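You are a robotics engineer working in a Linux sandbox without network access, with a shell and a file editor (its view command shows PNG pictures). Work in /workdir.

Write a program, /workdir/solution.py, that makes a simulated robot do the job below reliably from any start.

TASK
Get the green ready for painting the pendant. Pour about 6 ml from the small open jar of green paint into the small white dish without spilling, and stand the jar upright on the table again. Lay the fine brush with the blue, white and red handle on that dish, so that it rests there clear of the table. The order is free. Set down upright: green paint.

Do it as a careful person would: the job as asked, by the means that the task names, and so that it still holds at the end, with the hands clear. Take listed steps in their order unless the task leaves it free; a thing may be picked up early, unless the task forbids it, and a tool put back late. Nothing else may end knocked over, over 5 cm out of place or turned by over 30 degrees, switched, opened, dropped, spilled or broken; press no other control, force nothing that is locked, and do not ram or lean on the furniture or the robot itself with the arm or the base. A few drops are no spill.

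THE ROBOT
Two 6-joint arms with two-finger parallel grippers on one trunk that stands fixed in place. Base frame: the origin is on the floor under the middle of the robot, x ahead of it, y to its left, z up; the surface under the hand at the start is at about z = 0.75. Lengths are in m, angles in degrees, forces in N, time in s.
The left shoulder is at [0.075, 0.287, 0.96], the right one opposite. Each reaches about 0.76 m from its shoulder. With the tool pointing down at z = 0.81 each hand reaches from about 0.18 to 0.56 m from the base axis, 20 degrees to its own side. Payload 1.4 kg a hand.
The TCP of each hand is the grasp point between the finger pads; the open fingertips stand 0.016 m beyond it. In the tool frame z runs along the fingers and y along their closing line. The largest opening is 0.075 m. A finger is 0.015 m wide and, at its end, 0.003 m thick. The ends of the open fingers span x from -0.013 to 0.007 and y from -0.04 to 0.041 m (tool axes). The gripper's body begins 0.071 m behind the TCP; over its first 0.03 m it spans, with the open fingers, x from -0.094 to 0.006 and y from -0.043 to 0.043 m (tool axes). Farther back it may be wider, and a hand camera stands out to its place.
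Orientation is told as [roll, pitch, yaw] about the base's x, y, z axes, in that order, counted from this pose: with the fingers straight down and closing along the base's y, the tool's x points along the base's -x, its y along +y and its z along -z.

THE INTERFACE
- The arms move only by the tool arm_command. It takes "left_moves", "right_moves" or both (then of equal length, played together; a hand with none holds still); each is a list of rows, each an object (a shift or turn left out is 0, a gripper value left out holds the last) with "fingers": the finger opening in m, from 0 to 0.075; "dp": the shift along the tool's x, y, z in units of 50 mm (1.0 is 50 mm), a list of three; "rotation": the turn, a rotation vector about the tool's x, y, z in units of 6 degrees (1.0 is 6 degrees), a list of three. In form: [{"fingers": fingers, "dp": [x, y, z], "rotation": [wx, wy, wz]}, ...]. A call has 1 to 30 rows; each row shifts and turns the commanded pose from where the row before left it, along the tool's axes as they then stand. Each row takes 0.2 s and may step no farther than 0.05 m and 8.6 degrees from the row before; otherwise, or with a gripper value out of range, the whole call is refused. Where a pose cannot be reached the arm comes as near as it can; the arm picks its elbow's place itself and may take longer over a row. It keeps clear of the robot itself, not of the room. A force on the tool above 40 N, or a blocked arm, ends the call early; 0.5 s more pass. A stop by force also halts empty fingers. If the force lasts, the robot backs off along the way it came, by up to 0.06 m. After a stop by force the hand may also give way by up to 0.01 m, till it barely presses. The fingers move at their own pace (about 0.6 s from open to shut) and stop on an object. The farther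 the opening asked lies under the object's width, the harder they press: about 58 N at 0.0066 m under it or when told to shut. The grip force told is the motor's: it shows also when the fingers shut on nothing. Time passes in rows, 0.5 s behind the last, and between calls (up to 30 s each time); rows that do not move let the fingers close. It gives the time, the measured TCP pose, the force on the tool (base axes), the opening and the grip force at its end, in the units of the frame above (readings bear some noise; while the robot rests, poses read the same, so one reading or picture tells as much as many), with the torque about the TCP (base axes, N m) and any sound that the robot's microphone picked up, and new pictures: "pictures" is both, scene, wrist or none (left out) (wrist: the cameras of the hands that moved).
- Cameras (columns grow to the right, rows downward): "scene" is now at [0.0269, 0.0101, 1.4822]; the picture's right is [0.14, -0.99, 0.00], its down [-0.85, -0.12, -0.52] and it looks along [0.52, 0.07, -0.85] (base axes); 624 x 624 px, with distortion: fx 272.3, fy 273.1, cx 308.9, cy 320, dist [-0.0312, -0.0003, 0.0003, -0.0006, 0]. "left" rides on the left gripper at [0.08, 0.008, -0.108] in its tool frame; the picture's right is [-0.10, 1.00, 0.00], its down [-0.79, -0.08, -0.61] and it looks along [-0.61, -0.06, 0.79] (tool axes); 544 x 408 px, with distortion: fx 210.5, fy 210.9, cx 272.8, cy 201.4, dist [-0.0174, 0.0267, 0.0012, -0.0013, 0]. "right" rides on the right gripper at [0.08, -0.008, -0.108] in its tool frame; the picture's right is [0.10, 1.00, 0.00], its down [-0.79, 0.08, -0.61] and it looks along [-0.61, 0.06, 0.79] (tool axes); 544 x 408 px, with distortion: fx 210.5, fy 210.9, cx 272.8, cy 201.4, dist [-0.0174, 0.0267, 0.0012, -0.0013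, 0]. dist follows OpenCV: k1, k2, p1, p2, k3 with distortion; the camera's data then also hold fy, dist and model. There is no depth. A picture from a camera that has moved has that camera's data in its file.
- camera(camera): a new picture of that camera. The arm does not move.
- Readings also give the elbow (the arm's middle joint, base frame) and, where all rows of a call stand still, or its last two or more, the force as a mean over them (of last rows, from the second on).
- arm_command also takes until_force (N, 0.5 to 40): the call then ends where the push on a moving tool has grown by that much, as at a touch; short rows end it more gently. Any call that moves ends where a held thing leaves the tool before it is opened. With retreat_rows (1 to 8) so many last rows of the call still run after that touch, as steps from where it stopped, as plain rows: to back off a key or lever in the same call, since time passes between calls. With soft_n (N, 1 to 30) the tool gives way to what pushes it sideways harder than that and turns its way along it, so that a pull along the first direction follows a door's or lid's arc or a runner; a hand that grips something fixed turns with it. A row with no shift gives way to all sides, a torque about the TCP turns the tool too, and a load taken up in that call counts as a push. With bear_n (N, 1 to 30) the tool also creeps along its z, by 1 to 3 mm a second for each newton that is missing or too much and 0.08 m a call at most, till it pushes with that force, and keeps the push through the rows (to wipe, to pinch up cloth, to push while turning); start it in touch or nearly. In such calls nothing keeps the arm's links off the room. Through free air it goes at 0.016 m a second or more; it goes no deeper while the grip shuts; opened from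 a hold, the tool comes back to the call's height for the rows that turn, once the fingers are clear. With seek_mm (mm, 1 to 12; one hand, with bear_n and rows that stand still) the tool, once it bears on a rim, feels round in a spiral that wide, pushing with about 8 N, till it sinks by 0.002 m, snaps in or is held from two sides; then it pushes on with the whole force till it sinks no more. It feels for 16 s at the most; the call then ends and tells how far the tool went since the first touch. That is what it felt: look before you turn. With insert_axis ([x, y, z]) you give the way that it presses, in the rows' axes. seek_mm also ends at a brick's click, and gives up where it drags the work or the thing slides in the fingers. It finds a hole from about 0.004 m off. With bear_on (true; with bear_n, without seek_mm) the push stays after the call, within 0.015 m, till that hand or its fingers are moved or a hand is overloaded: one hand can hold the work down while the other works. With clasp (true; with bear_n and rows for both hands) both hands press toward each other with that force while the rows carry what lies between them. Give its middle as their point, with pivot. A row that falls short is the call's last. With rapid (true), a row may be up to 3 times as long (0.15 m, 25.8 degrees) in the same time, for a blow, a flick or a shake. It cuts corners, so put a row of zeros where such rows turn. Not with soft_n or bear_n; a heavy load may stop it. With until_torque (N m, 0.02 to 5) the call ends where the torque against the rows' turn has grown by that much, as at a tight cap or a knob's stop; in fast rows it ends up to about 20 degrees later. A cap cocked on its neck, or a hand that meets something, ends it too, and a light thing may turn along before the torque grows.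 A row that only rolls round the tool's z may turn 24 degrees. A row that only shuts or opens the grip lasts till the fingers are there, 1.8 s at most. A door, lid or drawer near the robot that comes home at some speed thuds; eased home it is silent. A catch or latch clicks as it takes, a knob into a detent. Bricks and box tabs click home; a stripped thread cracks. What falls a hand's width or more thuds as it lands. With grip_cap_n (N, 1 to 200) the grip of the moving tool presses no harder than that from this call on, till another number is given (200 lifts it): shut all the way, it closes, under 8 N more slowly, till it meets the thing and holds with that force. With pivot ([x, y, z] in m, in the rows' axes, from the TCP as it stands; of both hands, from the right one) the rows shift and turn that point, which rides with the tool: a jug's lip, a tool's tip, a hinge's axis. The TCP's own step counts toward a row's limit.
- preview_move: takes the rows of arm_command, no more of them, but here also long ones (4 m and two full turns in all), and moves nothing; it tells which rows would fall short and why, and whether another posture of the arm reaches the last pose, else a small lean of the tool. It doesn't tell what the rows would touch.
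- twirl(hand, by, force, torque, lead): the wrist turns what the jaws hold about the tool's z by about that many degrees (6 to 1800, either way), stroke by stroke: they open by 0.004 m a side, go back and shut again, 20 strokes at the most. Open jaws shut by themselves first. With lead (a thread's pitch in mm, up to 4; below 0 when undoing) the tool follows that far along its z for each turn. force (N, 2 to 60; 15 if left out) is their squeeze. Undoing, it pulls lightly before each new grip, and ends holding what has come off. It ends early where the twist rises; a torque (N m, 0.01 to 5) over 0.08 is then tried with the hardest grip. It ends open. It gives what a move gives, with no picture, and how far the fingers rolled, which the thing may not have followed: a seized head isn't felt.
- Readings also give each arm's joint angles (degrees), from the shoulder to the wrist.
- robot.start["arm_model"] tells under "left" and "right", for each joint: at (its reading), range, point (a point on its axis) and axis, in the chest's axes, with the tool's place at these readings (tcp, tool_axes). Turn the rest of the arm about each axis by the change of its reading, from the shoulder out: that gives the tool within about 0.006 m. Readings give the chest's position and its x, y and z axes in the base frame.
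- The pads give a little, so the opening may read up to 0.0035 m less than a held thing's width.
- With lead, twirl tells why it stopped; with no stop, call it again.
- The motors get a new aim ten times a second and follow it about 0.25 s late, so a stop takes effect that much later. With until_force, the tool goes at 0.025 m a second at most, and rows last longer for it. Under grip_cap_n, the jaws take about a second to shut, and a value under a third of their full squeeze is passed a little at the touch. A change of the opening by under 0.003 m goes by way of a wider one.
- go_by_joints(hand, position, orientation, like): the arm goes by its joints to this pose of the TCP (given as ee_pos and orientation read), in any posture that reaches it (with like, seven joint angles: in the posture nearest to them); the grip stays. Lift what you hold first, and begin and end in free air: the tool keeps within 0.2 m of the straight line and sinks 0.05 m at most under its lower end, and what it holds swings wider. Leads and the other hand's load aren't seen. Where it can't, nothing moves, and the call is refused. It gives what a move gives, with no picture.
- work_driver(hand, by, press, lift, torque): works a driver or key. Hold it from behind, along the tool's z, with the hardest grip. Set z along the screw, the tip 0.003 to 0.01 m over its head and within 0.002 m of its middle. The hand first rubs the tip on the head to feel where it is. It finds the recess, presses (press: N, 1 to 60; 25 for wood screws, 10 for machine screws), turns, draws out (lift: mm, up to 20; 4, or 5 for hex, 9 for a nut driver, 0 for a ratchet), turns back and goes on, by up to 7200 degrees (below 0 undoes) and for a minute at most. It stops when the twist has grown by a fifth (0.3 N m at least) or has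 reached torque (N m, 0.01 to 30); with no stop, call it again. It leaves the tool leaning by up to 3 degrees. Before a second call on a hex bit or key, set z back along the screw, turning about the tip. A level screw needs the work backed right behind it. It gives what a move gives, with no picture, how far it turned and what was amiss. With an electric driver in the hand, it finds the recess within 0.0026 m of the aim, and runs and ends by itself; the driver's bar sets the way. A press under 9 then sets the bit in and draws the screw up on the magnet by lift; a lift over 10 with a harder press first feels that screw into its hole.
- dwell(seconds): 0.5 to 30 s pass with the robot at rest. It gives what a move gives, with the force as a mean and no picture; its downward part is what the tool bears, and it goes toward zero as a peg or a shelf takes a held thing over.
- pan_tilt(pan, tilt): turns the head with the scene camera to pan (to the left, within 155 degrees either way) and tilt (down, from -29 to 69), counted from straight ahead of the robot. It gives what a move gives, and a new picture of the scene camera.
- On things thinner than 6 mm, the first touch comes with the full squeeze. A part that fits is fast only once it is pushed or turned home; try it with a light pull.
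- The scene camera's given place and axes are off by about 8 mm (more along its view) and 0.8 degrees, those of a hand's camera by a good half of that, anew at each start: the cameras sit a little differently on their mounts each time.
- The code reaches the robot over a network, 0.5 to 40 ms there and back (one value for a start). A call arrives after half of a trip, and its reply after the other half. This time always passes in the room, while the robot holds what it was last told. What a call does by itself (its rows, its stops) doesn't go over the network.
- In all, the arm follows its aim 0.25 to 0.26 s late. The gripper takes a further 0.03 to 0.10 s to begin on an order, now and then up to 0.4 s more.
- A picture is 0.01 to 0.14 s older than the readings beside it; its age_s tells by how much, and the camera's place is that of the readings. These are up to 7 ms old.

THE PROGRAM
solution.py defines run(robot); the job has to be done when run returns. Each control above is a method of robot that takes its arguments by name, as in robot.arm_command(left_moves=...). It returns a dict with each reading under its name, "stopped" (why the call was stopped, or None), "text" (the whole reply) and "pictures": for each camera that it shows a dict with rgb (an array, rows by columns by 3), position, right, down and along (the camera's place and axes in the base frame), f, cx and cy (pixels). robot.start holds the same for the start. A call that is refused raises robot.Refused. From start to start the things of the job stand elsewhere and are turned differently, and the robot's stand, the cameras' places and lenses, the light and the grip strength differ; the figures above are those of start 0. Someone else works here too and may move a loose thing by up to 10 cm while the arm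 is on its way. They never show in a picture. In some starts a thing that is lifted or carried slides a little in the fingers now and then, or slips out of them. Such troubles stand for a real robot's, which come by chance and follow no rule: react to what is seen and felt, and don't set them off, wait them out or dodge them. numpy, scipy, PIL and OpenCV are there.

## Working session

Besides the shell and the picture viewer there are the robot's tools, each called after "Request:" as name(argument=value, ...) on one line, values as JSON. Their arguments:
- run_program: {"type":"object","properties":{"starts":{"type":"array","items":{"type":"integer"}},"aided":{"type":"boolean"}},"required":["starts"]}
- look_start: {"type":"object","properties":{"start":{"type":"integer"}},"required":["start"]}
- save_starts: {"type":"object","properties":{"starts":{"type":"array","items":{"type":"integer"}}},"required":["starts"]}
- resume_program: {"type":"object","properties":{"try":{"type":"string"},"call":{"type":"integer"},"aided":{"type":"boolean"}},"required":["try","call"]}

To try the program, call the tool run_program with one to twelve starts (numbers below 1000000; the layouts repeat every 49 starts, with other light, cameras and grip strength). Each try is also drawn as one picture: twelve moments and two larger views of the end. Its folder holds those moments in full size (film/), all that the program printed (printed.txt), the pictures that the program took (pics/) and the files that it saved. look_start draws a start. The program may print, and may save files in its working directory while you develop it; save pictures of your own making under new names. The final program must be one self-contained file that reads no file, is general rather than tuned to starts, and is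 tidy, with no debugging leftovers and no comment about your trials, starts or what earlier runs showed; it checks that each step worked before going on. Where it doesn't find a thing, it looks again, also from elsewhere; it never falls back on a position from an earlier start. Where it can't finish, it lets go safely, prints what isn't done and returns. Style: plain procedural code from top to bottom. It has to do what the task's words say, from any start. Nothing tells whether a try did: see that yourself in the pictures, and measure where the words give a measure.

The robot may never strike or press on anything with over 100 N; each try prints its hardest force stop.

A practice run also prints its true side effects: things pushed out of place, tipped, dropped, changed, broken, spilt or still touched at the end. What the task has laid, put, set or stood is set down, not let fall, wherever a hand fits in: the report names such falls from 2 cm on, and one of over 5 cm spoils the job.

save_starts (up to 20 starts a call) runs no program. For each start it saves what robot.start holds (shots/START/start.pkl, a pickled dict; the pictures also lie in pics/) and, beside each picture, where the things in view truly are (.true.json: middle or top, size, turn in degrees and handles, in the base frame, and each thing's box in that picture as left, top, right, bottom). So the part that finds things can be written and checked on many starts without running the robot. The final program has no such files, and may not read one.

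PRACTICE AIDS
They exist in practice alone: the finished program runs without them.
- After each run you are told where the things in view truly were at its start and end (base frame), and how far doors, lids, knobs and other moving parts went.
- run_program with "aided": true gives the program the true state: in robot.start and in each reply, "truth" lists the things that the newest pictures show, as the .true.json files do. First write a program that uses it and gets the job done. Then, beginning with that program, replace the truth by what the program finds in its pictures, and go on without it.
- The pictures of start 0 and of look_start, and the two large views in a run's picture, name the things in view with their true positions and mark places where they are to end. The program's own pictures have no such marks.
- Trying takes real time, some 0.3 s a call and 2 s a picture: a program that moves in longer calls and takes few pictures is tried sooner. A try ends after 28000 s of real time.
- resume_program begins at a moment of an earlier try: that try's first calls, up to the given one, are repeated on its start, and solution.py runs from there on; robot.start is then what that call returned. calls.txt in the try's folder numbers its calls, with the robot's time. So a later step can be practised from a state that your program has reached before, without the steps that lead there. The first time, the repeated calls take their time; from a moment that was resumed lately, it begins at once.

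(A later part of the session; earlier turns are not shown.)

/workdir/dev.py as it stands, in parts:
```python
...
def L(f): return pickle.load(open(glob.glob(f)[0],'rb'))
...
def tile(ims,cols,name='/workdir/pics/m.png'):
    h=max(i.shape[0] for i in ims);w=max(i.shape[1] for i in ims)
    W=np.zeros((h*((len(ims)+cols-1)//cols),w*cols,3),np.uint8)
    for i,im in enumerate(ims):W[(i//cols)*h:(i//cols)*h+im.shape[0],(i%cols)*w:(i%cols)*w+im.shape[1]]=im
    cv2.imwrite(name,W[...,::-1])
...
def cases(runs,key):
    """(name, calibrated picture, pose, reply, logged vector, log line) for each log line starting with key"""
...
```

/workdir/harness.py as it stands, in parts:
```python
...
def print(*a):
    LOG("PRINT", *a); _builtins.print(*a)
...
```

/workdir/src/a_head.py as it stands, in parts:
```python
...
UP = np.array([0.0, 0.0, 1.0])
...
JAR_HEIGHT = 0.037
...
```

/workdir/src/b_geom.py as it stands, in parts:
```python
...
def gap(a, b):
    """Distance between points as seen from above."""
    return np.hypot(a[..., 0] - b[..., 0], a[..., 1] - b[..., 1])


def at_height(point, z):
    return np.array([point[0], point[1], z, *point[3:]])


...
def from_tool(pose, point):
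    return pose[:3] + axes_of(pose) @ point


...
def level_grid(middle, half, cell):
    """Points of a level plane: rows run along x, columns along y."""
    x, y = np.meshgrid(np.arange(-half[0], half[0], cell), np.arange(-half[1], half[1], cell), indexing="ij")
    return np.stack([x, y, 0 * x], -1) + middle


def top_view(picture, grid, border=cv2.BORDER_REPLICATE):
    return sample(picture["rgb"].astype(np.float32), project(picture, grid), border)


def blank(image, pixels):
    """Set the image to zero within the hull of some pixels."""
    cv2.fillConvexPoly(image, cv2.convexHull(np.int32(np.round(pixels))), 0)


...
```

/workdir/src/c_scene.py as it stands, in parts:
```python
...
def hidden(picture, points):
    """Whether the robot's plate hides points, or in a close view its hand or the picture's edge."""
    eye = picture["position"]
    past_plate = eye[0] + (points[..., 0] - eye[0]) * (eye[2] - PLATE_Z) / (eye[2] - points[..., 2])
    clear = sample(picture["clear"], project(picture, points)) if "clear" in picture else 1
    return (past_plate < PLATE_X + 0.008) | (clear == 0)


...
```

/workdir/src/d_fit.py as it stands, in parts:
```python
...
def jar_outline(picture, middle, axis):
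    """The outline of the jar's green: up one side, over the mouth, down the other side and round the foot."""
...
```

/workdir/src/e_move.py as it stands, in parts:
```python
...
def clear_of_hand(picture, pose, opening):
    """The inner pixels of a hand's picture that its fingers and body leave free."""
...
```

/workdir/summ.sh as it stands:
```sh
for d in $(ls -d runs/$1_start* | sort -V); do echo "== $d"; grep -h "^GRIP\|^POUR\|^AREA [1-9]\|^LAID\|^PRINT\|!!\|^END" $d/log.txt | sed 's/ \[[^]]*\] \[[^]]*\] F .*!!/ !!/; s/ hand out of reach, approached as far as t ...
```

```bash
cd /workdir && sh summ.sh 036 | grep -v "not standing"; cat show.py
```

```text
== runs/036_start50
GRIP 0.0272 56.8 [0.0032 0 0.0046] 53.4
GRIP 0.0278 57 [0.0035 0 -0.0007] 43.7
POUR 43.7 110.4 [[0.498 0.175 0.849] 112 113] [[0.493 0.167 0.763] -3 0]
AREA 1310
LAID [0.0021 -0.0094 0.0025]
END calls 291 clock 227.6 real 344.3
== runs/036_start52
GRIP 0.0288 56.6 [-0.0014 0 0.0018] 48.1
GRIP 0.0277 56.8 [0.0062 0 0.0028] 36.2
POUR 36.2 110.5 [[0.533 0.128 0.855] -31 110] [[0.522 0.119 0.763] -162 0]
AREA 1342
PRINT Setback: the brush is not where it was expected
LAID [-0.0019 -0.0054 0.0025]
END calls 323 clock 239.2 real 359.4
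== runs/036_start53
GRIP 0.0287 58.3 [0.001 -0 0.0013] 43.4
POUR 43.4 110.1 [[0.507 0.129 0.846] 155 111] [[0.498 0.121 0.763] 148 0]
AREA 1406
LAID [0.0001 -0.0007 0.0025]
END calls 203 clock 175.4 real 282.2
== runs/036_start56
GRIP 0.0271 57.8 [0.0023 -0 0.006] 52.9
POUR 52.9 110.2 [[0.539 0.063 0.831] -62 115] [[0.542 0.057 0.763] 160 0]
AREA 1457
PRINT Setback: the brush is not where it was expected
LAID [-0.002 -0.0029 0.0025]
END calls 238 clock 207.7 real 307.6
== runs/036_start57
GRIP 0.0249 59 [0.0149 0 0.0154] 61.8
GRIP 0.0273 59.4 [0.0061 -0 -0.0011] 44.3
POUR 44.3 109.3 [[0.285 0.154 0.848] 45 104] [[0.294 0.132 0.763] -111 0]
AREA 1129
LAID [0.0016 0.0042 0.0025]
END calls 264 clock 230.2 real 331.9
== runs/036_start66
GRIP 0.0292 53.7 [0.0028 -0 0.0006] 43.8
POUR 43.8 109.8 [[0.27 0.089 0.837] -16 108] [[0.255 0.1 0.763] 154 0]
AREA 1430
LAID [0.0007 0.0047 0.0025]
END calls 183 clock 168.7 real 278.6
== runs/036_start70
GRIP 0.0289 51.3 [0.0033 0 0.0018] 44.4
GRIP 0.0284 50.5 [0.0013 0 -0.0013] 46
POUR 46 110.5 [[0.389 0.262 0.836] -9 111] [[0.39 0.247 0.763] 88 0]
AREA 1357
PRINT Setback: the dish is not where it was expected
LAID [0.0013 -0.0092 0.0025]
END calls 392 clock 268.4 real 423.4
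== runs/036_start76
GRIP 0.0285 57.8 [0.0028 0 0.0024] 43.8
PRINT Not done: pouring the paint
PRINT Not done: standing the jar upright
PRINT Setback: the brush is not where it was expected
LAID [0.0061 0.005 0.0025]
END calls 590 clock 328.6 real 444.8
== runs/036_start77
GRIP 0.028 55.3 [-0.0005 0 0.0013] 49.2
POUR 49.2 110.2 [[0.233 0.087 0.834] 143 113] [[0.247 0.086 0.763] -127 0]
AREA 1307
PRINT Setback: the brush is not where it was expected
LAID [0.0031 0.0096 0.0025]
END calls 229 clock 205.2 real 322.4
== runs/036_start86
GRIP 0.0278 52.8 [0.0058 -0 0.0013] 43.9
PRINT Setback: the jar has slid in the fingers
GRIP 0.0274 53.3 [0.0076 -0 0] 35.6
POUR 35.6 110 [[0.266 0.116 0.865] 143 111] [[0.257 0.117 0.763] 175 0]
AREA 1250
LAID [0.0016 -0.0001 0.0025]
END calls 256 clock 203.2 real 312.1
import sys
exec(open('/workdir/dev.py').read())
# show.py run cols scale calls...
run=sys.argv[1];cols=int(sys.argv[2]);sc=float(sys.argv[3]);ims=[]
fs=sorted(glob.glob(f'/workdir/runs/{run}/c*.pkl'))
if len(sys.argv)>4: fs=[f for f in fs if str(int(f.split('/')[-1][1:4])) in sys.argv[4:]]
for f in fs:
    r=L(f);k=list(r['pictures'])[0];im=r['pictures'][k]['rgb']
    im=im[::-1,::-1] if k!='scene' else cv2.resize(im[190:426,150:464],(544,408))
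    im=cv2.resize(im,None,fx=sc,fy=sc,interpolation=cv2.INTER_AREA if sc<1 else cv2.INTER_CUBIC)
    cv2.putText(im,f.split('/')[-2][4:]+' '+f.split('/')[-1][:6],(2,12),0,0.45,(255,255,0));ims.append(im)
tile(ims,cols)
```

```bash
cd /workdir && python show.py 036_start76 3 0.8 5 54 77 80 82 91
```

```text
(no output)
```

View /workdir/pics/m.png

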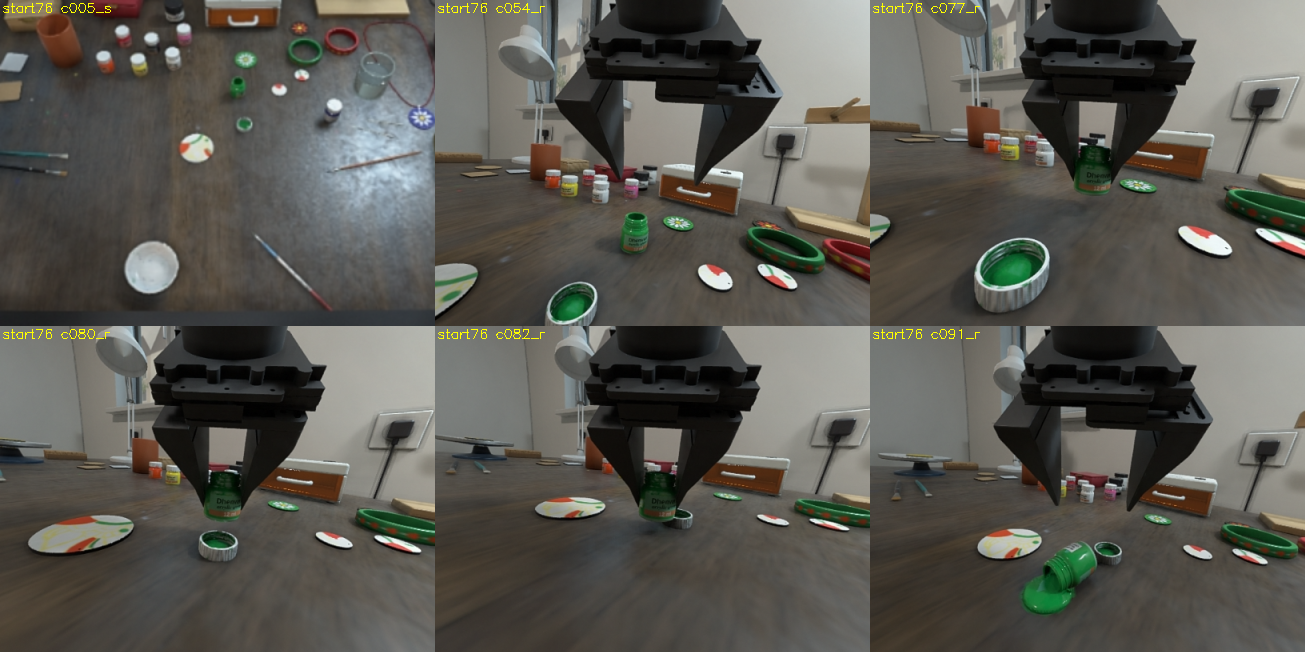

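```bash
cd /workdir
cat dev.py; cat > t20.py <<'E'
exec(open('/workdir/dev.py').read())
import sys,re
for d in sorted(glob.glob('/workdir/runs/03[0-9]_start*')+glob.glob('/workdir/runs/02[5-9]_start*')):
    last=None
    for f in sorted(glob.glob(d+'/c*.pkl')):
        r=L(f)
        for t in r.get('truth') or []:
            if t['name']=='mixing dish':
                c=(tuple(t['centre']),t['yaw'])
                if last and c!=last[0]: print(d[14:],last[1],f[-14:],last[0],c)
                last=(c,f[-14:])
E
python t20.py
```

```text
import json,pickle,sys,time,glob
DEBUG={}
def LOG(*a):pass
def TRUTH(n):pass
for _f in sorted(glob.glob('/workdir/src/[a-y]_*.py')): exec(compile(open(_f).read(),_f,'exec'))
np.set_printoptions(precision=1,suppress=True,linewidth=170)
def L(f): return pickle.load(open(glob.glob(f)[0],'rb'))
def rpose(r,h):
    return np.array(r[h+'_ee_pos']),Rotation.from_euler('xyz',r[h+'_orientation'],degrees=True).as_matrix()@TOOL_DOWN
def intool(r,h):
    p,R=rpose(r,h);P=dict(r['pictures'][h]);P['position']=R.T@(P['position']-p)
    for k in ['right','down','along']:P[k]=R.T@P[k]
    return P
def rays(P,uv):
    x=cv2.undistortPoints(np.array(uv,float).reshape(-1,1,2),np.array([[P['f'],0,P['cx']],[0,P['fy'],P['cy']],[0,0,1]]),P['dist'])[:,0]
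    return np.c_[x,np.ones(len(x))]@np.array([P['right'],P['down'],P['along']])
def tile(ims,cols,name='/workdir/pics/m.png'):
    h=max(i.shape[0] for i in ims);w=max(i.shape[1] for i in ims)
    W=np.zeros((h*((len(ims)+cols-1)//cols),w*cols,3),np.uint8)
    for i,im in enumerate(ims):W[(i//cols)*h:(i//cols)*h+im.shape[0],(i%cols)*w:(i%cols)*w+im.shape[1]]=im
    cv2.imwrite(name,W[...,::-1])
import re
def cases(runs,key):
    """(name, calibrated picture, pose, reply, logged vector, log line) for each log line starting with key"""
    for d in sorted(glob.glob('/workdir/runs/'+runs)):
        sh={};n=None
        for l in open(d+'/log.txt'):
            m=re.match(r'camera (\w+) \[(.*?)\]',l)
            if m: sh[m[1]]=np.array(m[2].split(),float)
            m=re.match(r'\s+#(\d+) t=\S+ ([lr])P',l)
            if m: n=int(m[1]);h={'l':'left','r':'right'}[m[2]]
            if l.startswith(key):
                r=L(f'{d}/c{n:03d}_{h}.pkl');P=dict(r['pictures'][h]);o=r[h+'_orientation'];pose=np.array([*r[h+'_ee_pos'],o[2],-o[1],o[0]])
                P['position']=P['position']+axes_of(pose)@sh[h];r['hand']=h
                m=re.search(r'\[([-\d.e ]+)\]',l)
                yield d.split('/')[-1].replace('_start','_')+'#%d'%n,P,pose,r,m and np.array(m[1].split(),float),l
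def truth(r,n): return [t for t in r['truth'] if t['name']==n][0]
def crop_outline(P,out,name,half=45,sc=3):
    c=out.mean(0).round().astype(int);im=cv2.getRectSubPix(P['rgb'],(2*half+1,2*half+1),tuple(map(float,c)))
    im=cv2.resize(np.clip(im*1.4,0,255).astype(np.uint8),None,fx=sc,fy=sc,interpolation=cv2.INTER_CUBIC)
    cv2.polylines(im,[np.round(((out-c+half+.5)*sc-.5)*16).astype(np.int32)],True,(255,0,0),1,cv2.LINE_AA,4)
    im=im[::-1,::-1].copy();cv2.putText(im,name,(2,12),0,0.45,(255,255,0));return im
025_start21 c292_right.pkl c305_right.pkl ((0.39, 0.247, 0.763), 88.0) ((0.39, 0.242, 0.763), 76.0)
025_start31 c154_right.pkl c173_right.pkl ((0.35, 0.178, 0.763), 15.0) ((0.347, 0.178, 0.763), 6.0)
028_start12 /c057_left.pkl /c062_left.pkl ((0.32, 0.11, 0.763), 110.0) ((0.32, 0.11, 0.763), 111.0)
028_start23 c317_right.pkl c329_right.pkl ((0.35, 0.08, 0.763), 129.0) ((0.35, 0.08, 0.763), 128.0)
030_start12 /c057_left.pkl /c062_left.pkl ((0.32, 0.11, 0.763), 110.0) ((0.32, 0.11, 0.763), 111.0)
030_start12 c164_right.pkl c177_right.pkl ((0.32, 0.11, 0.763), 111.0) ((0.32, 0.11, 0.763), 110.0)
030_start19 c169_right.pkl c183_right.pkl ((0.308, 0.102, 0.763), 117.0) ((0.308, 0.102, 0.763), 116.0)
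030_start23 c172_right.pkl c185_right.pkl ((0.35, 0.08, 0.763), 129.0) ((0.35, 0.08, 0.763), 128.0)
030_start32 c137_right.pkl c152_right.pkl ((0.406, -0.029, 0.763), 83.0) ((0.405, -0.029, 0.763), 82.0)
032_start10 c152_right.pkl c168_right.pkl ((0.438, 0.088, 0.763), -9.0) ((0.438, 0.087, 0.763), -4.0)
032_start11 c135_right.pkl c153_right.pkl ((0.375, 0.074, 0.763), 171.0) ((0.375, 0.074, 0.763), 170.0)
032_start14 c156_right.pkl c170_right.pkl ((0.362, 0.174, 0.763), -21.0) ((0.362, 0.174, 0.763), -23.0)
032_start15 c146_right.pkl c158_right.pkl ((0.416, 0.124, 0.763), 84.0) ((0.416, 0.124, 0.763), 86.0)
033_start33 c138_right.pkl c152_right.pkl ((0.342, 0.09, 0.763), 156.0) ((0.342, 0.09, 0.763), 157.0)
033_start36 c149_right.pkl c164_right.pkl ((0.403, 0.083, 0.763), -64.0) ((0.402, 0.083, 0.763), -66.0)
035_start60 /c184_left.pkl /c205_left.pkl ((0.375, 0.074, 0.763), 171.0) ((0.376, 0.074, 0.763), 171.0)
036_start52 c307_right.pkl c317_right.pkl ((0.522, 0.119, 0.763), -162.0) ((0.52, 0.109, 0.763), -151.0)
036_start53 c179_right.pkl c197_right.pkl ((0.498, 0.121, 0.763), 148.0) ((0.497, 0.119, 0.763), 143.0)
036_start56 c212_right.pkl c231_right.pkl ((0.542, 0.057, 0.763), 160.0) ((0.54, 0.056, 0.763), 154.0)
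036_start70 c375_right.pkl c387_right.pkl ((0.39, 0.247, 0.763), 88.0) ((0.391, 0.24, 0.763), 73.0)
```

```bash
cd /workdir && for s in 52 70; do echo == $s; grep -v " pv " runs/036_start$s/log.txt | sed -n '/^AREA [1-9]/,/search_brush/p' | cut -c1-170; done
```

```text
== 52
AREA 1342
   #180 t=131.4 l 30 [0.5131 0.1187 0.8249] [0 -35.7 -22.2] F [3.8 0.3 -0.3] w 0.0277 56.7
stand at [0.655 0.166 0.7685] 0 0.2049 0.051
   #182 t=133.4 l 7 [0.5738 0.13 0.8296] [0.1 -37.2 -18.6] F [-0.8 0 -0.1] w 0.0277 57.8
   #183 t=134.2 lP 1 [0.5737 0.1299 0.8295] [0.1 -37.2 -18.6] F [-3.5 0.7 0.8] w 0.0277 56.9
held jar [0.0056 0.0002 0.0038] 0.5933 0.0009055 truth [[0.573 0.128 0.822] 41 2]
   #184 t=136.6 l 7 [0.6343 0.1515 0.8097] [0.1 -37.2 -14.7] F [-9.4 1.3 1] w 0.0277 57.2
   #185 t=137.3 lP 1 [0.6344 0.1515 0.8099] [0.1 -37.2 -14.7] F [-6.8 1.7 0] w 0.0277 57.5
held jar [0.0039 -0.0006 0.0091] 0.6118 0.002605 truth [[0.634 0.15 0.802] 45 2]
   #186 t=139.0 l 3 [0.6558 0.1604 0.8002] [0.1 -37.2 -13.4] F [-12.5 2.7 0.9] w 0.0277 56.6
   #187 t=139.7 lP 1 [0.6559 0.1604 0.8004] [0.1 -37.2 -13.4] F [-7.9 0.7 0.4] w 0.0277 56.9
held jar [0.0064 0.0002 0.0018] 0.5961 0.00056 truth [[0.655 0.159 0.793] 46 2]
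   #188 t=141.2 l 2 [0.6539 0.161 0.7884] [0.1 -36.4 -13.4] F [-6.6 1 0.1] w 0.0277 56.3
   #189 t=141.9 l 1 [0.6563 0.1605 0.7892] [0.1 -37.1 -13.4] F [-3.3 0.3 0.6] w 0.0277 56.7
   #190 t=142.6 l 1 [0.6561 0.1607 0.7848] [0.1 -36.9 -13.4] F [-2.5 0.6 1.3] w 0.0277 57
   #191 t=143.4 l 1 [0.6574 0.1603 0.784] [0.1 -37.2 -13.4] F [-0.9 1.2 1.2] w 0.0277 57
   #192 t=144.1 l 1 [0.6573 0.1602 0.7816] [0.1 -37.3 -13.4] F [-2.9 0.3 2.4] w 0.0277 56.7
   #193 t=144.9 l 1 [0.6576 0.1603 0.7789] [0.1 -37.3 -13.4] F [0 -0.3 2.8] w 0.0277 56.5
   #194 t=145.6 l 1 [0.6576 0.1604 0.7767] [0.1 -37.3 -13.4] F [0.2 -1 0.9] w 0.0277 57
   #195 t=146.4 l 1 [0.659 0.1603 0.7766] [0.1 -37.7 -13.4] F [-1.2 -0.5 1.8] w 0.0277 56.7
   #196 t=147.1 l 1 [0.6601 0.1598 0.7763] [0.1 -38 -13.4] F [-4.6 1.2 3.3] w 0.0277 56.9
   #197 t=147.8 l 1 [0.661 0.1598 0.776] [0.1 -38.3 -13.4] F [-1.7 0.9 4.6] w 0.0277 56.8
   #198 t=148.6 l 1 [0.6612 0.16 0.7764] [0.1 -38.3 -13.3] F [0.2 0.1 2.4] w 0.0277 57
STAND [0.6575 0.1611 0.771]
   #199 t=149.9 l 3 [0.6594 0.1604 0.7714] [0.1 -37.7 -13.3] F [-3.2 0.8 2.5] w 0.0595 0
   #200 t=152.3 l 9 [0.6396 0.1651 0.8329] [0.1 -36.5 -13.3] F [8.5 -1.4 -0.7] w 0.0595 0
   #201 t=153.0 lP 1 [0.6395 0.165 0.8327] [0.1 -36.5 -13.3] F [6.5 -1.2 -1.4] w 0.0595 0.1
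fit_jar [0.6584 0.1598 0.7733] 0.7325 truth [[0.661 0.157 0.768] 46 0]
   #202 t=156.6 l 13 [0.3402 0.4408 1.017] [-0.1 -50.5 0] F [3.6 1.6 1.5] w 0.0595 0.1
   #203 picture scene
search_dish 0.7986 [0.526 0.12 0.776]
search_brush 0.5072 [0.4453 -0.1395 0.75] 3
== 70
AREA 1357
   #174 t=131.8 l 29 [0.4354 0.248 0.8232] [-0.3 -45.2 -7.9] F [3.7 0.6 -3.3] w 0.0268 50.8
stand at [0.499 0.169 0.7685] 40 0.1745 0.09025
   #176 t=133.1 l 4 [0.4547 0.2265 0.8232] [-0.4 -46.2 1.2] F [-4.2 2.3 0.3] w 0.0268 51.5
   #177 t=133.8 lP 1 [0.4547 0.2264 0.8233] [-0.4 -46.2 1.2] F [-1.9 1 1.8] w 0.0268 50.7
held jar [0.0085 -0.0002 0.0018] 0.6263 0.001094 truth [[0.452 0.225 0.828] 26 3]
   #178 t=135.7 l 4 [0.4765 0.2033 0.8216] [-0.5 -46.5 10.6] F [-3.1 2.3 0.8] w 0.0268 51.1
   #179 t=136.4 lP 1 [0.4765 0.2033 0.8217] [-0.5 -46.5 10.6] F [-3.2 1.3 0.2] w 0.0268 50.9
held jar [0.0087 -0 0.0015] 0.6259 0.00111 truth [[0.474 0.201 0.825] 35 3]
   #180 t=138.3 l 4 [0.4937 0.1777 0.7997] [-0.8 -46.1 20.3] F [-6.3 3.1 2.8] w 0.0268 51
   #181 t=139.0 lP 1 [0.4947 0.1775 0.7994] [-0.6 -46.2 20.2] F [-1.6 1.8 0.3] w 0.0268 51.2
held jar [0.0079 -0.0004 0.0022] 0.563 0.0008349 truth [[0.493 0.174 0.801] 45 2]
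   #182 t=140.4 l 2 [0.5009 0.1699 0.7962] [-0.3 -46.2 22.9] F [-3.7 3.9 1.1] w 0.0268 50.5
   #183 t=141.1 lP 1 [0.5009 0.1698 0.7963] [-0.3 -46.2 22.9] F [-2.1 3.2 0.4] w 0.0268 50.9
held jar [0.0081 0.0001 0.0024] 0.5618 0.001159 truth [[0.499 0.166 0.797] 48 2]
   #184 t=142.3 l 1 [0.4987 0.1702 0.789] [0.2 -45.6 22.8] F [-1.6 3.1 0.9] w 0.0268 51.6
   #185 t=143.0 l 1 [0.4995 0.17 0.7878] [0 -45.7 22.9] F [-1.4 1 1.5] w 0.0268 50.9
   #186 t=143.7 l 1 [0.4994 0.17 0.7844] [0.2 -45.6 22.8] F [-1.4 1.6 1] w 0.0268 51.5
   #187 t=144.4 l 1 [0.5 0.1694 0.7814] [0 -45.7 22.9] F [-0.9 2.1 1.2] w 0.0268 51.1
   #188 t=145.1 l 1 [0.5011 0.1691 0.7801] [-0.3 -45.9 23.1] F [-0.1 -0.2 1.7] w 0.0268 51.3
   #189 t=145.8 l 1 [0.5012 0.1689 0.7781] [-0.3 -45.9 23.2] F [0 -0.3 2.5] w 0.0268 51.3
   #190 t=146.5 l 1 [0.5015 0.1688 0.7741] [-0.3 -45.9 23.1] F [-1 0 1.6] w 0.0268 51.4
   #191 t=147.2 l 1 [0.5013 0.1689 0.7705] [-0.2 -45.8 23.1] F [-0.9 0.9 1.7] w 0.0268 50.6
   #192 t=147.9 l 1 [0.5022 0.1686 0.7679] [-0.5 -46 23.3] F [-0.2 0.5 2.1] w 0.0268 51.1
   #193 t=148.7 l 1 [0.5037 0.1681 0.7677] [-0.8 -46.4 23.7] F [-1.8 1.6 2.8] w 0.0268 51.1
   #194 t=149.4 l 1 [0.5054 0.1675 0.7675] [-1.2 -46.7 24] F [-2.6 1.7 5.2] w 0.0268 50.9
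   #195 t=150.1 l 1 [0.5055 0.1675 0.7677] [-1.1 -46.9 24] F [-1.4 2.5 3.1] w 0.0268 50.3
STAND [0.5021 0.166 0.7601]
   #196 t=151.4 l 3 [0.5051 0.1677 0.7672] [-1.3 -46.9 24.1] F [-0.4 0.2 2.2] w 0.0601 0
   #197 t=153.5 l 8 [0.5002 0.1695 0.8325] [0.6 -45.6 22.8] F [0.5 0.8 -2.9] w 0.0601 0.1
   #198 t=154.2 lP 1 [0.5002 0.1695 0.8324] [0.6 -45.6 22.8] F [0.1 1.4 -2] w 0.0601 0
fit_jar [0.5 0.1683 0.7622] 0.7001 truth [[0.504 0.164 0.768] 48 0]
   #199 t=157.4 l 11 [0.3402 0.4399 1.014] [-0.6 -50 0.5] F [0.3 -3.6 -3.9] w 0.0601 0.1
   #200 picture scene
search_dish 0.7902 [0.384 0.254 0.776]
search_brush 0.4226 [0.3036 -0.1355 0.75] 141
```

```bash
cd /workdir && for s in 52 70; do echo == $s; grep -v " pv " runs/036_start$s/log.txt | sed -n '/^brush in tool/,/^LAID/p' | cut -c1-170; done
```

```text
== 52
brush in tool [0.0046 -0.0001 0.0135] 0
   #286 t=208.5 r 3 [0.4203 -0.0862 0.7674] [0.3 -0.6 7.2] F [0.9 0.4 3.2] w 0.004 57.3
   #287 t=210.9 r 9 [0.4215 -0.0865 0.8347] [-0.2 0.8 7.1] F [0.3 -0.3 -2.2] w 0.004 56.8
lay right -80 40 0.025
   #304 t=214.4 r 12 [0.5262 0.1056 0.842] [40.9 0.5 -36.8] F [3.1 1.8 1.8] w 0.004 56.9
   #305 t=215.1 rP 1 [0.5259 0.1063 0.842] [41.1 0.4 -36.8] F [-0.8 -2 0.8] w 0.004 56.9
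search_dish 0.4354 [0.516 0.112 0.776]
fit_dish [0.526 0.114 0.7614] 0.868 [1.004 -4.475] truth [[0.522 0.119 0.763] -162 0]
   #306 t=216.6 r 4 [0.515 0.1112 0.8063] [41.1 0.4 -37] F [-0.8 -0.4 2] w 0.004 57.2
   #307 t=217.3 rP 1 [0.515 0.1112 0.8064] [41.1 0.4 -37] F [0 -1.1 1.9] w 0.004 56.6
search_dish 0.3433 [0.516 0.118 0.776]
fit_dish [0.525 0.1182 0.7617] 0.718 [0.6762 -4.67] truth [[0.522 0.119 0.763] -162 0]
truth [[0.514 0.116 0.81] -37 47]
   #308 t=218.6 r 3 [0.5198 0.1114 0.7791] [40.7 0.5 -37.2] F [-7.6 -4.3 2.3] w 0.004 57.7
   #309 t=219.3 r 1 [0.5212 0.1123 0.7786] [41.1 0.4 -37.2] F [-8.3 -5.3 3.4] w 0.004 56.9
   #310 t=220.0 r 1 [0.5225 0.1128 0.7785] [41.5 0.2 -37.3] F [-4.6 -3.4 1.4] w 0.004 57.2
   #311 t=220.8 r 1 [0.524 0.113 0.7775] [41.9 0.1 -37.3] F [-4.6 -2.4 2.9] w 0.004 56.7
   #312 t=221.5 r 1 [0.5245 0.1132 0.7774] [41.9 0.1 -37.3] F [-4.9 -2.3 2.6] w 0.004 57.6
brush over rim [0.0013 0.005 0.0056]
   #313 t=222.9 r 3 [0.5242 0.1133 0.7774] [41.9 0.1 -37.3] F [-1.5 -1.3 1.6] w 0.012 0
   #314 t=224.2 r 3 [0.5237 0.1127 0.7757] [41.7 0.2 -37.3] F [-2.5 -0.7 1.3] w 0.0252 0.1
   #315 t=226.8 r 10 [0.4982 0.0791 0.8044] [40.2 0.2 -37.7] F [2.4 2.3 -2.2] w 0.0252 0.1
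   #316 t=228.3 r 3 [0.4959 0.0773 0.8027] [39.5 0.5 -37.3] F [0.8 1.9 -2.7] w 0.07 0.1
   #317 t=229.0 rP 1 [0.4959 0.0773 0.8027] [39.5 0.5 -37.3] F [0.9 0.9 -2] w 0.07 0
search_brush 0.6255 [0.5231 0.1128 0.7642] 145
truth [[0.518 0.116 0.778] -41 45]
LAID [-0.0019 -0.0054 0.0025]
== 70
brush in tool [0.0042 -0.0022 0.0135] 359.7
   #260 t=181.7 r 3 [0.318 -0.1361 0.7665] [1.4 -1.2 -37.7] F [-0.5 -1.5 4.3] w 0.0044 51.3
   #261 t=184.0 r 9 [0.3187 -0.1346 0.8373] [-0.5 -0.2 -37.6] F [0.2 -0.1 -2.6] w 0.0044 51.1
lay right -80 40 0.025
   #277 t=188.8 r 21 [0.4046 0.2363 0.8337] [40.2 -1.2 -20.6] F [-2.7 -4.7 0.6] w 0.0044 51.2
   #278 t=189.5 rP 1 [0.4044 0.2365 0.8338] [40.2 -1.2 -20.6] F [-3.5 -3.9 0.8] w 0.0044 51.2
search_dish 0.3476 [0.386 0.262 0.776]
fit_dish [0.3831 0.2594 0.7908] 0.82 [1.512 2.718] truth [[0.39 0.247 0.763] 88 0]
   #279 t=190.7 r 3 [0.3883 0.2503 0.8313] [40.5 -0.8 -19.9] F [0.2 -0.8 2.8] w 0.0044 51.2
   #280 t=191.4 rP 1 [0.3882 0.2503 0.8312] [40.5 -0.8 -19.9] F [0 0.3 1.6] w 0.0044 51.5
search_dish 0.3365 [0.3891 0.2594 0.776]
fit_dish [0.3898 0.2609 0.7759] 0.4877 [3.813 -6.959] truth [[0.39 0.247 0.763] 88 0]
PRINT Setback: the dish is not where it was expected
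   #281 t=196.4 r 22 [0.3175 -0.137 0.8254] [1 -1.3 -37.5] F [-1.5 -0.9 -0.1] w 0.0044 51
   #282 t=197.9 r 5 [0.3205 -0.1363 0.7823] [1.5 -1.6 -37.5] F [-0.5 0.8 2.2] w 0.0044 50.5
   #283 t=198.6 r 1 [0.32 -0.1366 0.7782] [1.4 -1.6 -37.5] F [-1.2 -0.1 1.9] w 0.0044 50.6
   #284 t=199.3 r 1 [0.3204 -0.1363 0.7761] [1.5 -1.7 -37.5] F [-1.5 -0.3 2.3] w 0.0044 50.7
   #285 t=200.0 r 1 [0.3201 -0.1363 0.7736] [1.5 -1.6 -37.5] F [0.5 0.4 2.3] w 0.0044 51.3
   #286 t=200.7 r 1 [0.3193 -0.1365 0.7698] [1.3 -1.5 -37.5] F [-1.9 -0.9 1.7] w 0.0044 50.7
   #287 t=201.4 r 1 [0.3204 -0.1363 0.7672] [1.6 -1.7 -37.5] F [-0.4 0.8 2.7] w 0.0044 50.8
   #288 t=202.1 r 1 [0.3205 -0.1363 0.7667] [1.6 -1.7 -37.5] F [-2.2 -0.5 3.2] w 0.0044 50.9
   #289 t=202.8 r 1 [0.3205 -0.1365 0.7662] [1.6 -1.6 -37.5] F [-2.5 -0.5 6.5] w 0.0044 50.7
   #290 t=203.5 r 1 [0.3204 -0.1364 0.7666] [1.6 -1.6 -37.5] F [-0.6 0.5 3.5] w 0.0044 50.9
   #291 t=204.8 l 3 [0.3407 0.44 1.017] [-0.5 -50.4 0.2] F [1.4 0.5 -0.9] w 0.0471 0
   #292 t=206.2 r 3 [0.3161 -0.1406 0.767] [0.3 -1.2 -37.3] F [-1.5 -0.9 4.4] w 0.0291 0.2
   #293 t=208.4 r 9 [0.3246 -0.1349 0.8364] [0.2 -1.1 -37.3] F [0.2 -1.2 -1.9] w 0.0292 0.1
   #294 t=211.4 r 12 [0.3426 -0.4367 1.018] [0.3 -49.7 -0.4] F [0.2 0.3 -3.1] w 0.0292 0.1
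   #295 picture scene
search_dish 0.79 [0.384 0.254 0.776]
search_brush 0.4042 [0.309 -0.1321 0.75] 141
   #296 t=215.0 l 3 [0.3404 0.4402 1.017] [-0.4 -50.5 0.2] F [0.7 0.7 -0.3] w 0.0222 0.1
   #297 t=216.3 r 3 [0.3426 -0.4371 1.019] [0.1 -49.8 -0.1] F [1 0.1 -1.5] w 0.0221 0.1
lay right 80 40 0.025
lay right -80 40 0.025
brush grip 0.025 [40.37 right [321 0 0]]
   #335 t=220.1 r 16 [0.3114 -0.1365 0.8409] [0.7 -1.7 -38.7] F [-2.8 -2.2 0.7] w 0.0221 0.1
   #336 t=221.8 r 3 [0.3116 -0.1372 0.8408] [0.6 -1.7 -38.9] F [0.1 0.8 0] w 0.05 0
   #337 t=222.5 rP 1 [0.3116 -0.1372 0.8408] [0.6 -1.7 -38.9] F [-0.3 0.5 0.3] w 0.05 0
search_brush 0.613 [0.3209 -0.1304 0.75] 323
truth [[0.317 -0.139 0.753] -38 0]
   #338 t=224.0 r 3 [0.3116 -0.137 0.8408] [0.7 -1.7 -38.9] F [-0.4 -0.1 -0.2] w 0.0221 0.2
   #342 t=225.6 r 5 [0.3211 -0.1354 0.7948] [-0.1 -1.2 -36.8] F [-1.7 0.7 1.1] w 0.0221 0.2
   #343 t=226.3 rP 1 [0.3211 -0.1354 0.7949] [-0.1 -1.2 -36.8] F [-2.1 -0.2 1.8] w 0.0221 0.1
search_brush 0.5375 [0.3193 -0.1349 0.75] 322
truth [[0.317 -0.139 0.753] -38 0]
   #344 t=227.3 r 2 [0.3239 -0.1335 0.7842] [0.6 -1.5 -37.6] F [-0.9 0.6 0.9] w 0.0221 0.1
   #345 t=228.1 rP 1 [0.3239 -0.1335 0.7842] [0.5 -1.4 -37.6] F [-0.7 -1.4 1.4] w 0.0221 0.1
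search_brush 0.5178 [0.3212 -0.1332 0.75] 322
truth [[0.317 -0.139 0.753] -38 0]
   #346 t=229.0 r 1 [0.3225 -0.134 0.7811] [0.4 -1.4 -37.6] F [-1.1 0.1 1.3] w 0.0221 0.1
   #347 t=229.7 r 1 [0.3229 -0.1333 0.7778] [0.5 -1.4 -37.6] F [0.5 0.2 2.8] w 0.0221 0.1
   #348 t=230.4 r 1 [0.323 -0.1337 0.7747] [0.5 -1.4 -37.6] F [-0.5 -0.9 1.6] w 0.0221 0.2
   #349 t=231.1 r 1 [0.3229 -0.1342 0.7712] [0.5 -1.4 -37.7] F [0.8 0.4 2.2] w 0.0221 0.1
   #350 t=231.8 r 1 [0.3229 -0.1339 0.768] [0.5 -1.4 -37.7] F [0 0.3 1.8] w 0.0221 0
   #351 t=232.5 r 1 [0.3226 -0.1339 0.767] [0.6 -1.4 -37.7] F [-0.9 0 3.9] w 0.022 0
   #352 t=233.2 r 1 [0.3227 -0.134 0.7668] [0.6 -1.4 -37.7] F [-1.7 -1.6 5.4] w 0.022 0.1
   #353 t=233.9 r 1 [0.3226 -0.1342 0.7671] [0.5 -1.4 -37.7] F [-0.9 -0.3 2.3] w 0.0221 0
   #354 t=234.6 rP 1 [0.3226 -0.1341 0.767] [0.6 -1.4 -37.7] F [-1.7 0.4 2.8] w 0.0221 0
search_brush 0.4322 [0.3171 -0.1345 0.7534] 322
truth [[0.317 -0.139 0.753] -38 0]
brush in tool [0.0045 -0.0037 0.0135] 359.7
   #355 t=236.1 r 3 [0.3237 -0.1336 0.767] [0.8 -1.5 -37.8] F [-1.1 0.7 1.9] w 0.0042 51.4
   #356 t=238.4 r 9 [0.3261 -0.1312 0.8381] [-0.6 -0.8 -37.6] F [-2.5 -3 -2.1] w 0.0042 50.8
lay right -80 40 0.025
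   #372 t=243.0 r 20 [0.4002 0.2317 0.8331] [39.8 -1.7 -20.4] F [0.4 0.4 0.9] w 0.0042 51.2
   #373 t=243.7 rP 1 [0.4002 0.2317 0.8329] [39.8 -1.7 -20.4] F [-2.5 -3.8 0.9] w 0.0042 50.7
search_dish 0.3624 [0.386 0.262 0.776]
fit_dish [0.3826 0.2596 0.791] 0.8243 [1.564 2.831] truth [[0.39 0.247 0.763] 88 0]
   #374 t=244.9 r 3 [0.3848 0.2474 0.8325] [40.7 -1.5 -19.9] F [1.3 0.3 1.3] w 0.0042 51.4
   #375 t=245.6 rP 1 [0.3846 0.2475 0.8324] [40.7 -1.5 -19.9] F [0.8 0.1 1.9] w 0.0042 50.7
search_dish 0.3242 [0.3886 0.2596 0.776]
fit_dish [0.3819 0.2599 0.7909] 0.7754 [1.562 2.595] truth [[0.39 0.247 0.763] 88 0]
truth [[0.388 0.245 0.808] -20 35]
   #376 t=246.8 r 3 [0.3829 0.2495 0.8099] [40.6 -1.5 -19.9] F [0.2 0 1] w 0.0042 50.7
   #377 t=247.5 r 1 [0.3827 0.2494 0.8063] [40.5 -1.4 -19.9] F [0.8 -0.7 1] w 0.0042 51.1
   #378 t=248.2 r 1 [0.3824 0.2491 0.8026] [40.4 -1.3 -19.9] F [-2.9 -4.6 1.6] w 0.0042 50.9
   #379 t=248.9 r 1 [0.3831 0.2498 0.8023] [40.6 -1.3 -19.9] F [-4.8 -6.7 2.7] w 0.0042 51.2
   #380 t=249.6 r 1 [0.3837 0.2509 0.8025] [41 -1.4 -19.8] F [0.2 -1.2 2.1] w 0.0042 50.7
   #381 t=250.3 r 1 [0.384 0.2519 0.8019] [41.3 -1.3 -19.8] F [-4.4 -4.4 3] w 0.0042 51.1
   #382 t=251.0 r 1 [0.3842 0.2516 0.8027] [41.4 -1.3 -19.8] F [1.4 0.2 1.2] w 0.0042 51.2
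brush over rim [0.0013 0.0016 0.0016]
   #383 t=252.3 r 3 [0.384 0.2507 0.7981] [40.9 -1.4 -20] F [-2.8 -4.1 1.2] w 0.0121 0
   #384 t=254.0 r 3 [0.3846 0.2511 0.7989] [41.1 -1.4 -19.9] F [2.4 2.3 -0.4] w 0.0251 0.1
   #385 t=256.5 r 10 [0.3663 0.2135 0.8263] [38.9 -1 -20.4] F [3.7 5 -1] w 0.0251 0
   #386 t=258.1 r 3 [0.3672 0.213 0.8264] [39 -1.1 -20.2] F [4.5 4.7 -1.1] w 0.0708 0.1
   #387 t=258.8 rP 1 [0.3672 0.213 0.8264] [39 -1.1 -20.2] F [3.7 5 -0.8] w 0.0708 0
search_brush 0.7101 [0.3832 0.2506 0.7934] 151.7
truth [[0.385 0.237 0.778] -27 90]
LAID [0.0013 -0.0092 0.0025]
```

```bash
cd /workdir && cp -r src old/src4 && cat > t21.py <<'E'
exec(open('/workdir/dev.py').read())
np.set_printoptions(precision=3)
ims=[]
for d in sorted(glob.glob('/workdir/runs/03[0-9]_start*')+glob.glob('/workdir/runs/02[5-9]_start*')):
    import os
    if not os.path.exists(d+'/log.txt'): continue
    lines=open(d+'/log.txt').read().split('\n')
    try: cs={c[0].split('#')[1]:c for c in cases(d.split('/')[-1],'held jar')}
    except Exception as e: continue
    pick=None;n=None;lastfit=None
    for l in lines:
        m=re.match(r'\s+#(\d+) t=\S+ ([lr])P',l)
        if m:n=m[1]
        v=re.search(r'\[([-\d.e ]+)\]',l)
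        if l.startswith('fit_jar'): lastfit=np.array(v[1].split(),float)
        if l.startswith('GRIP'): pick=lastfit
        if l.startswith('STAND') and n in cs and pick is not None:
            st=np.array(v[1].split(),float)
            name,P,pose,r,mid,_=cs[n]
            h=r['hand']
            P['clear']=clear_of_hand(P,pose,r[h+'_width'])
            blank(P['clear'],jar_outline(P,from_tool(pose,mid),UP))
            spot=at_height(from_tool(pose,mid),pick[2]-JAR_HEIGHT/2)
            grid=level_grid(spot,(0.03,0.03),0.001)
            ok=~hidden(P,grid)&(gap(grid,spot)<0.03)
            tv=top_view(P,grid)
            view=np.log(tv[ok]+20)
            ex=(view-np.median(view,0)).max(-1)
            print(name,'dz %.1f'%((st[2]-pick[2])*1e3),'hover %.0f'%((from_tool(pose,mid)[2]-st[2])*1e3),'vis %.2f'%(ok.mean()/.785),'frac %.3f'%np.mean(ex>0.35),'p99 %.2f'%np.percentile(ex,99), 'slide',(st-from_tool(pose,mid))[:2])
            im=np.clip(tv*1.4*np.where(ok,1,.5)[...,None],0,255).astype(np.uint8)[::-1,::-1]
            im=cv2.resize(im,(120,120));cv2.putText(im,name,(2,12),0,0.4,(255,255,0));ims.append(im)
tile(ims,10)
E
python t21.py
```

```text
025_16#80 dz -1.2 hover 37 vis 1.00 frac 0.000 p99 0.29 slide [ 0.005 -0.005]
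025_21#130 dz 0.3 hover 8 vis 0.80 frac 0.000 p99 0.17 slide [0.009 0.005]
025_21#231 dz 1.0 hover 30 vis 0.99 frac 0.000 p99 0.10 slide [ 0.004 -0.001]
025_27#118 dz -2.1 hover 43 vis 0.99 frac 0.000 p99 0.15 slide [ 0.006 -0.005]
025_28#91 dz 1.0 hover 45 vis 0.99 frac 0.000 p99 0.12 slide [ 0.005 -0.004]
025_30#71 dz 1.7 hover 8 vis 0.95 frac 0.000 p99 0.20 slide [0.008 0.003]
025_31#101 dz -1.6 hover 41 vis 0.99 frac 0.000 p99 0.12 slide [0.007 0.007]
025_37#93 dz -5.6 hover 22 vis 0.99 frac 0.000 p99 0.20 slide [ 0.004 -0.004]
025_8#66 dz -1.6 hover 19 vis 0.99 frac 0.000 p99 0.13 slide [0.007 0.001]
025_8#172 dz -0.2 hover 16 vis 1.00 frac 0.000 p99 0.18 slide [0.002 0.003]
028_12#76 dz 1.2 hover 19 vis 0.99 frac 0.184 p99 0.48 slide [ 0.004 -0.003]
028_14#81 dz -0.6 hover 22 vis 1.00 frac 0.000 p99 0.15 slide [ 0.005 -0.002]
028_19#80 dz 1.7 hover 26 vis 0.99 frac 0.059 p99 0.40 slide [ 0.005 -0.005]
028_23#75 dz -2.8 hover 4 vis 0.64 frac 0.298 p99 0.65 slide [ 0.002 -0.003]
028_37#93 dz -5.1 hover 18 vis 0.97 frac 0.000 p99 0.23 slide [ 0.003 -0.004]
028_38#93 dz 1.8 hover 26 vis 1.00 frac 0.000 p99 0.09 slide [0.005 0.003]
030_12#76 dz 1.0 hover 17 vis 0.99 frac 0.205 p99 0.48 slide [ 0.004 -0.003]
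030_14#81 dz -1.0 hover 22 vis 0.99 frac 0.000 p99 0.14 slide [ 0.004 -0.003]
030_19#80 dz 1.9 hover 24 vis 1.00 frac 0.040 p99 0.39 slide [ 0.005 -0.004]
030_23#77 dz -10.0 hover 7 vis 0.54 frac 0.000 p99 0.21 slide [ 0.001 -0.001]
030_24#95 dz -0.2 hover 24 vis 0.99 frac 0.004 p99 0.33 slide [ 0.006 -0.005]
030_32#71 dz -0.1 hover 29 vis 0.99 frac 0.000 p99 0.16 slide [0.006 0.004]
030_38#92 dz -0.2 hover 24 vis 0.99 frac 0.000 p99 0.09 slide [0.005 0.004]
032_10#79 dz -1.5 hover 19 vis 0.99 frac 0.051 p99 0.39 slide [ 0.005 -0.001]
032_11#67 dz -0.7 hover 13 vis 0.97 frac 0.256 p99 0.59 slide [ 0.003 -0.004]
032_13#88 dz -0.9 hover 19 vis 0.99 frac 0.000 p99 0.10 slide [ 0.003 -0.002]
032_14#81 dz -0.8 hover 23 vis 0.99 frac 0.000 p99 0.16 slide [ 0.003 -0.002]
032_15#75 dz -0.1 hover 22 vis 0.99 frac 0.018 p99 0.37 slide [ 0.006 -0.003]
032_18#93 dz -1.8 hover 21 vis 0.99 frac 0.000 p99 0.11 slide [ 0.002 -0.002]
032_20#84 dz -0.7 hover 32 vis 0.99 frac 0.000 p99 0.09 slide [ 0.006 -0.004]
032_22#86 dz -2.6 hover 27 vis 1.00 frac 0.000 p99 0.25 slide [ 0.003 -0.005]
033_25#79 dz 1.2 hover 26 vis 1.00 frac 0.127 p99 0.51 slide [ 0.005 -0.004]
033_26#91 dz -1.6 hover 34 vis 1.00 frac 0.018 p99 0.38 slide [ 0.004 -0.004]
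033_33#79 dz -3.9 hover 15 vis 0.93 frac 0.222 p99 0.59 slide [ 0.001 -0.002]
033_34#83 dz -1.7 hover 20 vis 1.00 frac 0.002 p99 0.34 slide [ 0.004 -0.001]
033_35#76 dz -0.5 hover 16 vis 0.99 frac 0.238 p99 0.65 slide [ 0.003 -0.003]
033_36#88 dz 1.8 hover 31 vis 0.99 frac 0.000 p99 0.26 slide [ 0.004 -0.001]
034_35#50 dz -0.3 hover 1 vis 0.58 frac 0.365 p99 0.75 slide [ 0.004 -0.003]
035_60#73 dz -0.2 hover 13 vis 0.88 frac 0.042 p99 0.40 slide [ 0.004 -0.004]
035_64#77 dz 0.3 hover 23 vis 0.99 frac 0.031 p99 0.38 slide [ 0.005 -0.001]
035_71#78 dz -1.5 hover 23 vis 0.99 frac 0.000 p99 0.15 slide [ 0.003 -0.006]
036_50#83 dz 0.0 hover 25 vis 0.99 frac 0.000 p99 0.20 slide [0.008 0.004]
036_50#189 dz -2.2 hover 26 vis 0.99 frac 0.000 p99 0.15 slide [ 0.004 -0.001]
036_52#87 dz -0.1 hover 30 vis 0.99 frac 0.000 p99 0.10 slide [0.007 0.005]
036_52#187 dz -0.8 hover 24 vis 0.99 frac 0.000 p99 0.21 slide [ 0.005 -0.   ]
036_53#92 dz 0.3 hover 26 vis 0.99 frac 0.000 p99 0.10 slide [ 0.006 -0.003]
036_56#100 dz -5.3 hover 33 vis 0.99 frac 0.000 p99 0.11 slide [ 0.005 -0.002]
036_57#65 dz -1.5 hover 17 vis 0.99 frac 0.000 p99 0.15 slide [0.008 0.002]
036_57#169 dz 2.3 hover 15 vis 0.99 frac 0.000 p99 0.22 slide [0.006 0.004]
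036_66#99 dz -6.0 hover 15 vis 0.89 frac 0.000 p99 0.19 slide [ 0.002 -0.004]
036_70#74 dz 0.6 hover 5 vis 0.72 frac 0.000 p99 0.17 slide [0.008 0.004]
036_70#183 dz -2.2 hover 29 vis 1.00 frac 0.000 p99 0.09 slide [ 0.005 -0.002]
036_76#82 dz 9.9 hover 3 vis 0.99 frac 0.000 p99 0.22 slide [0.008 0.005]
036_77#110 dz -0.1 hover 50 vis 1.00 frac 0.000 p99 0.14 slide [ 0.005 -0.006]
036_86#73 dz 1.1 hover 10 vis 0.85 frac 0.000 p99 0.28 slide [ 0.003 -0.004]
036_86#168 dz -0.1 hover 19 vis 0.94 frac 0.000 p99 0.27 slide [ 0.003 -0.003]
```

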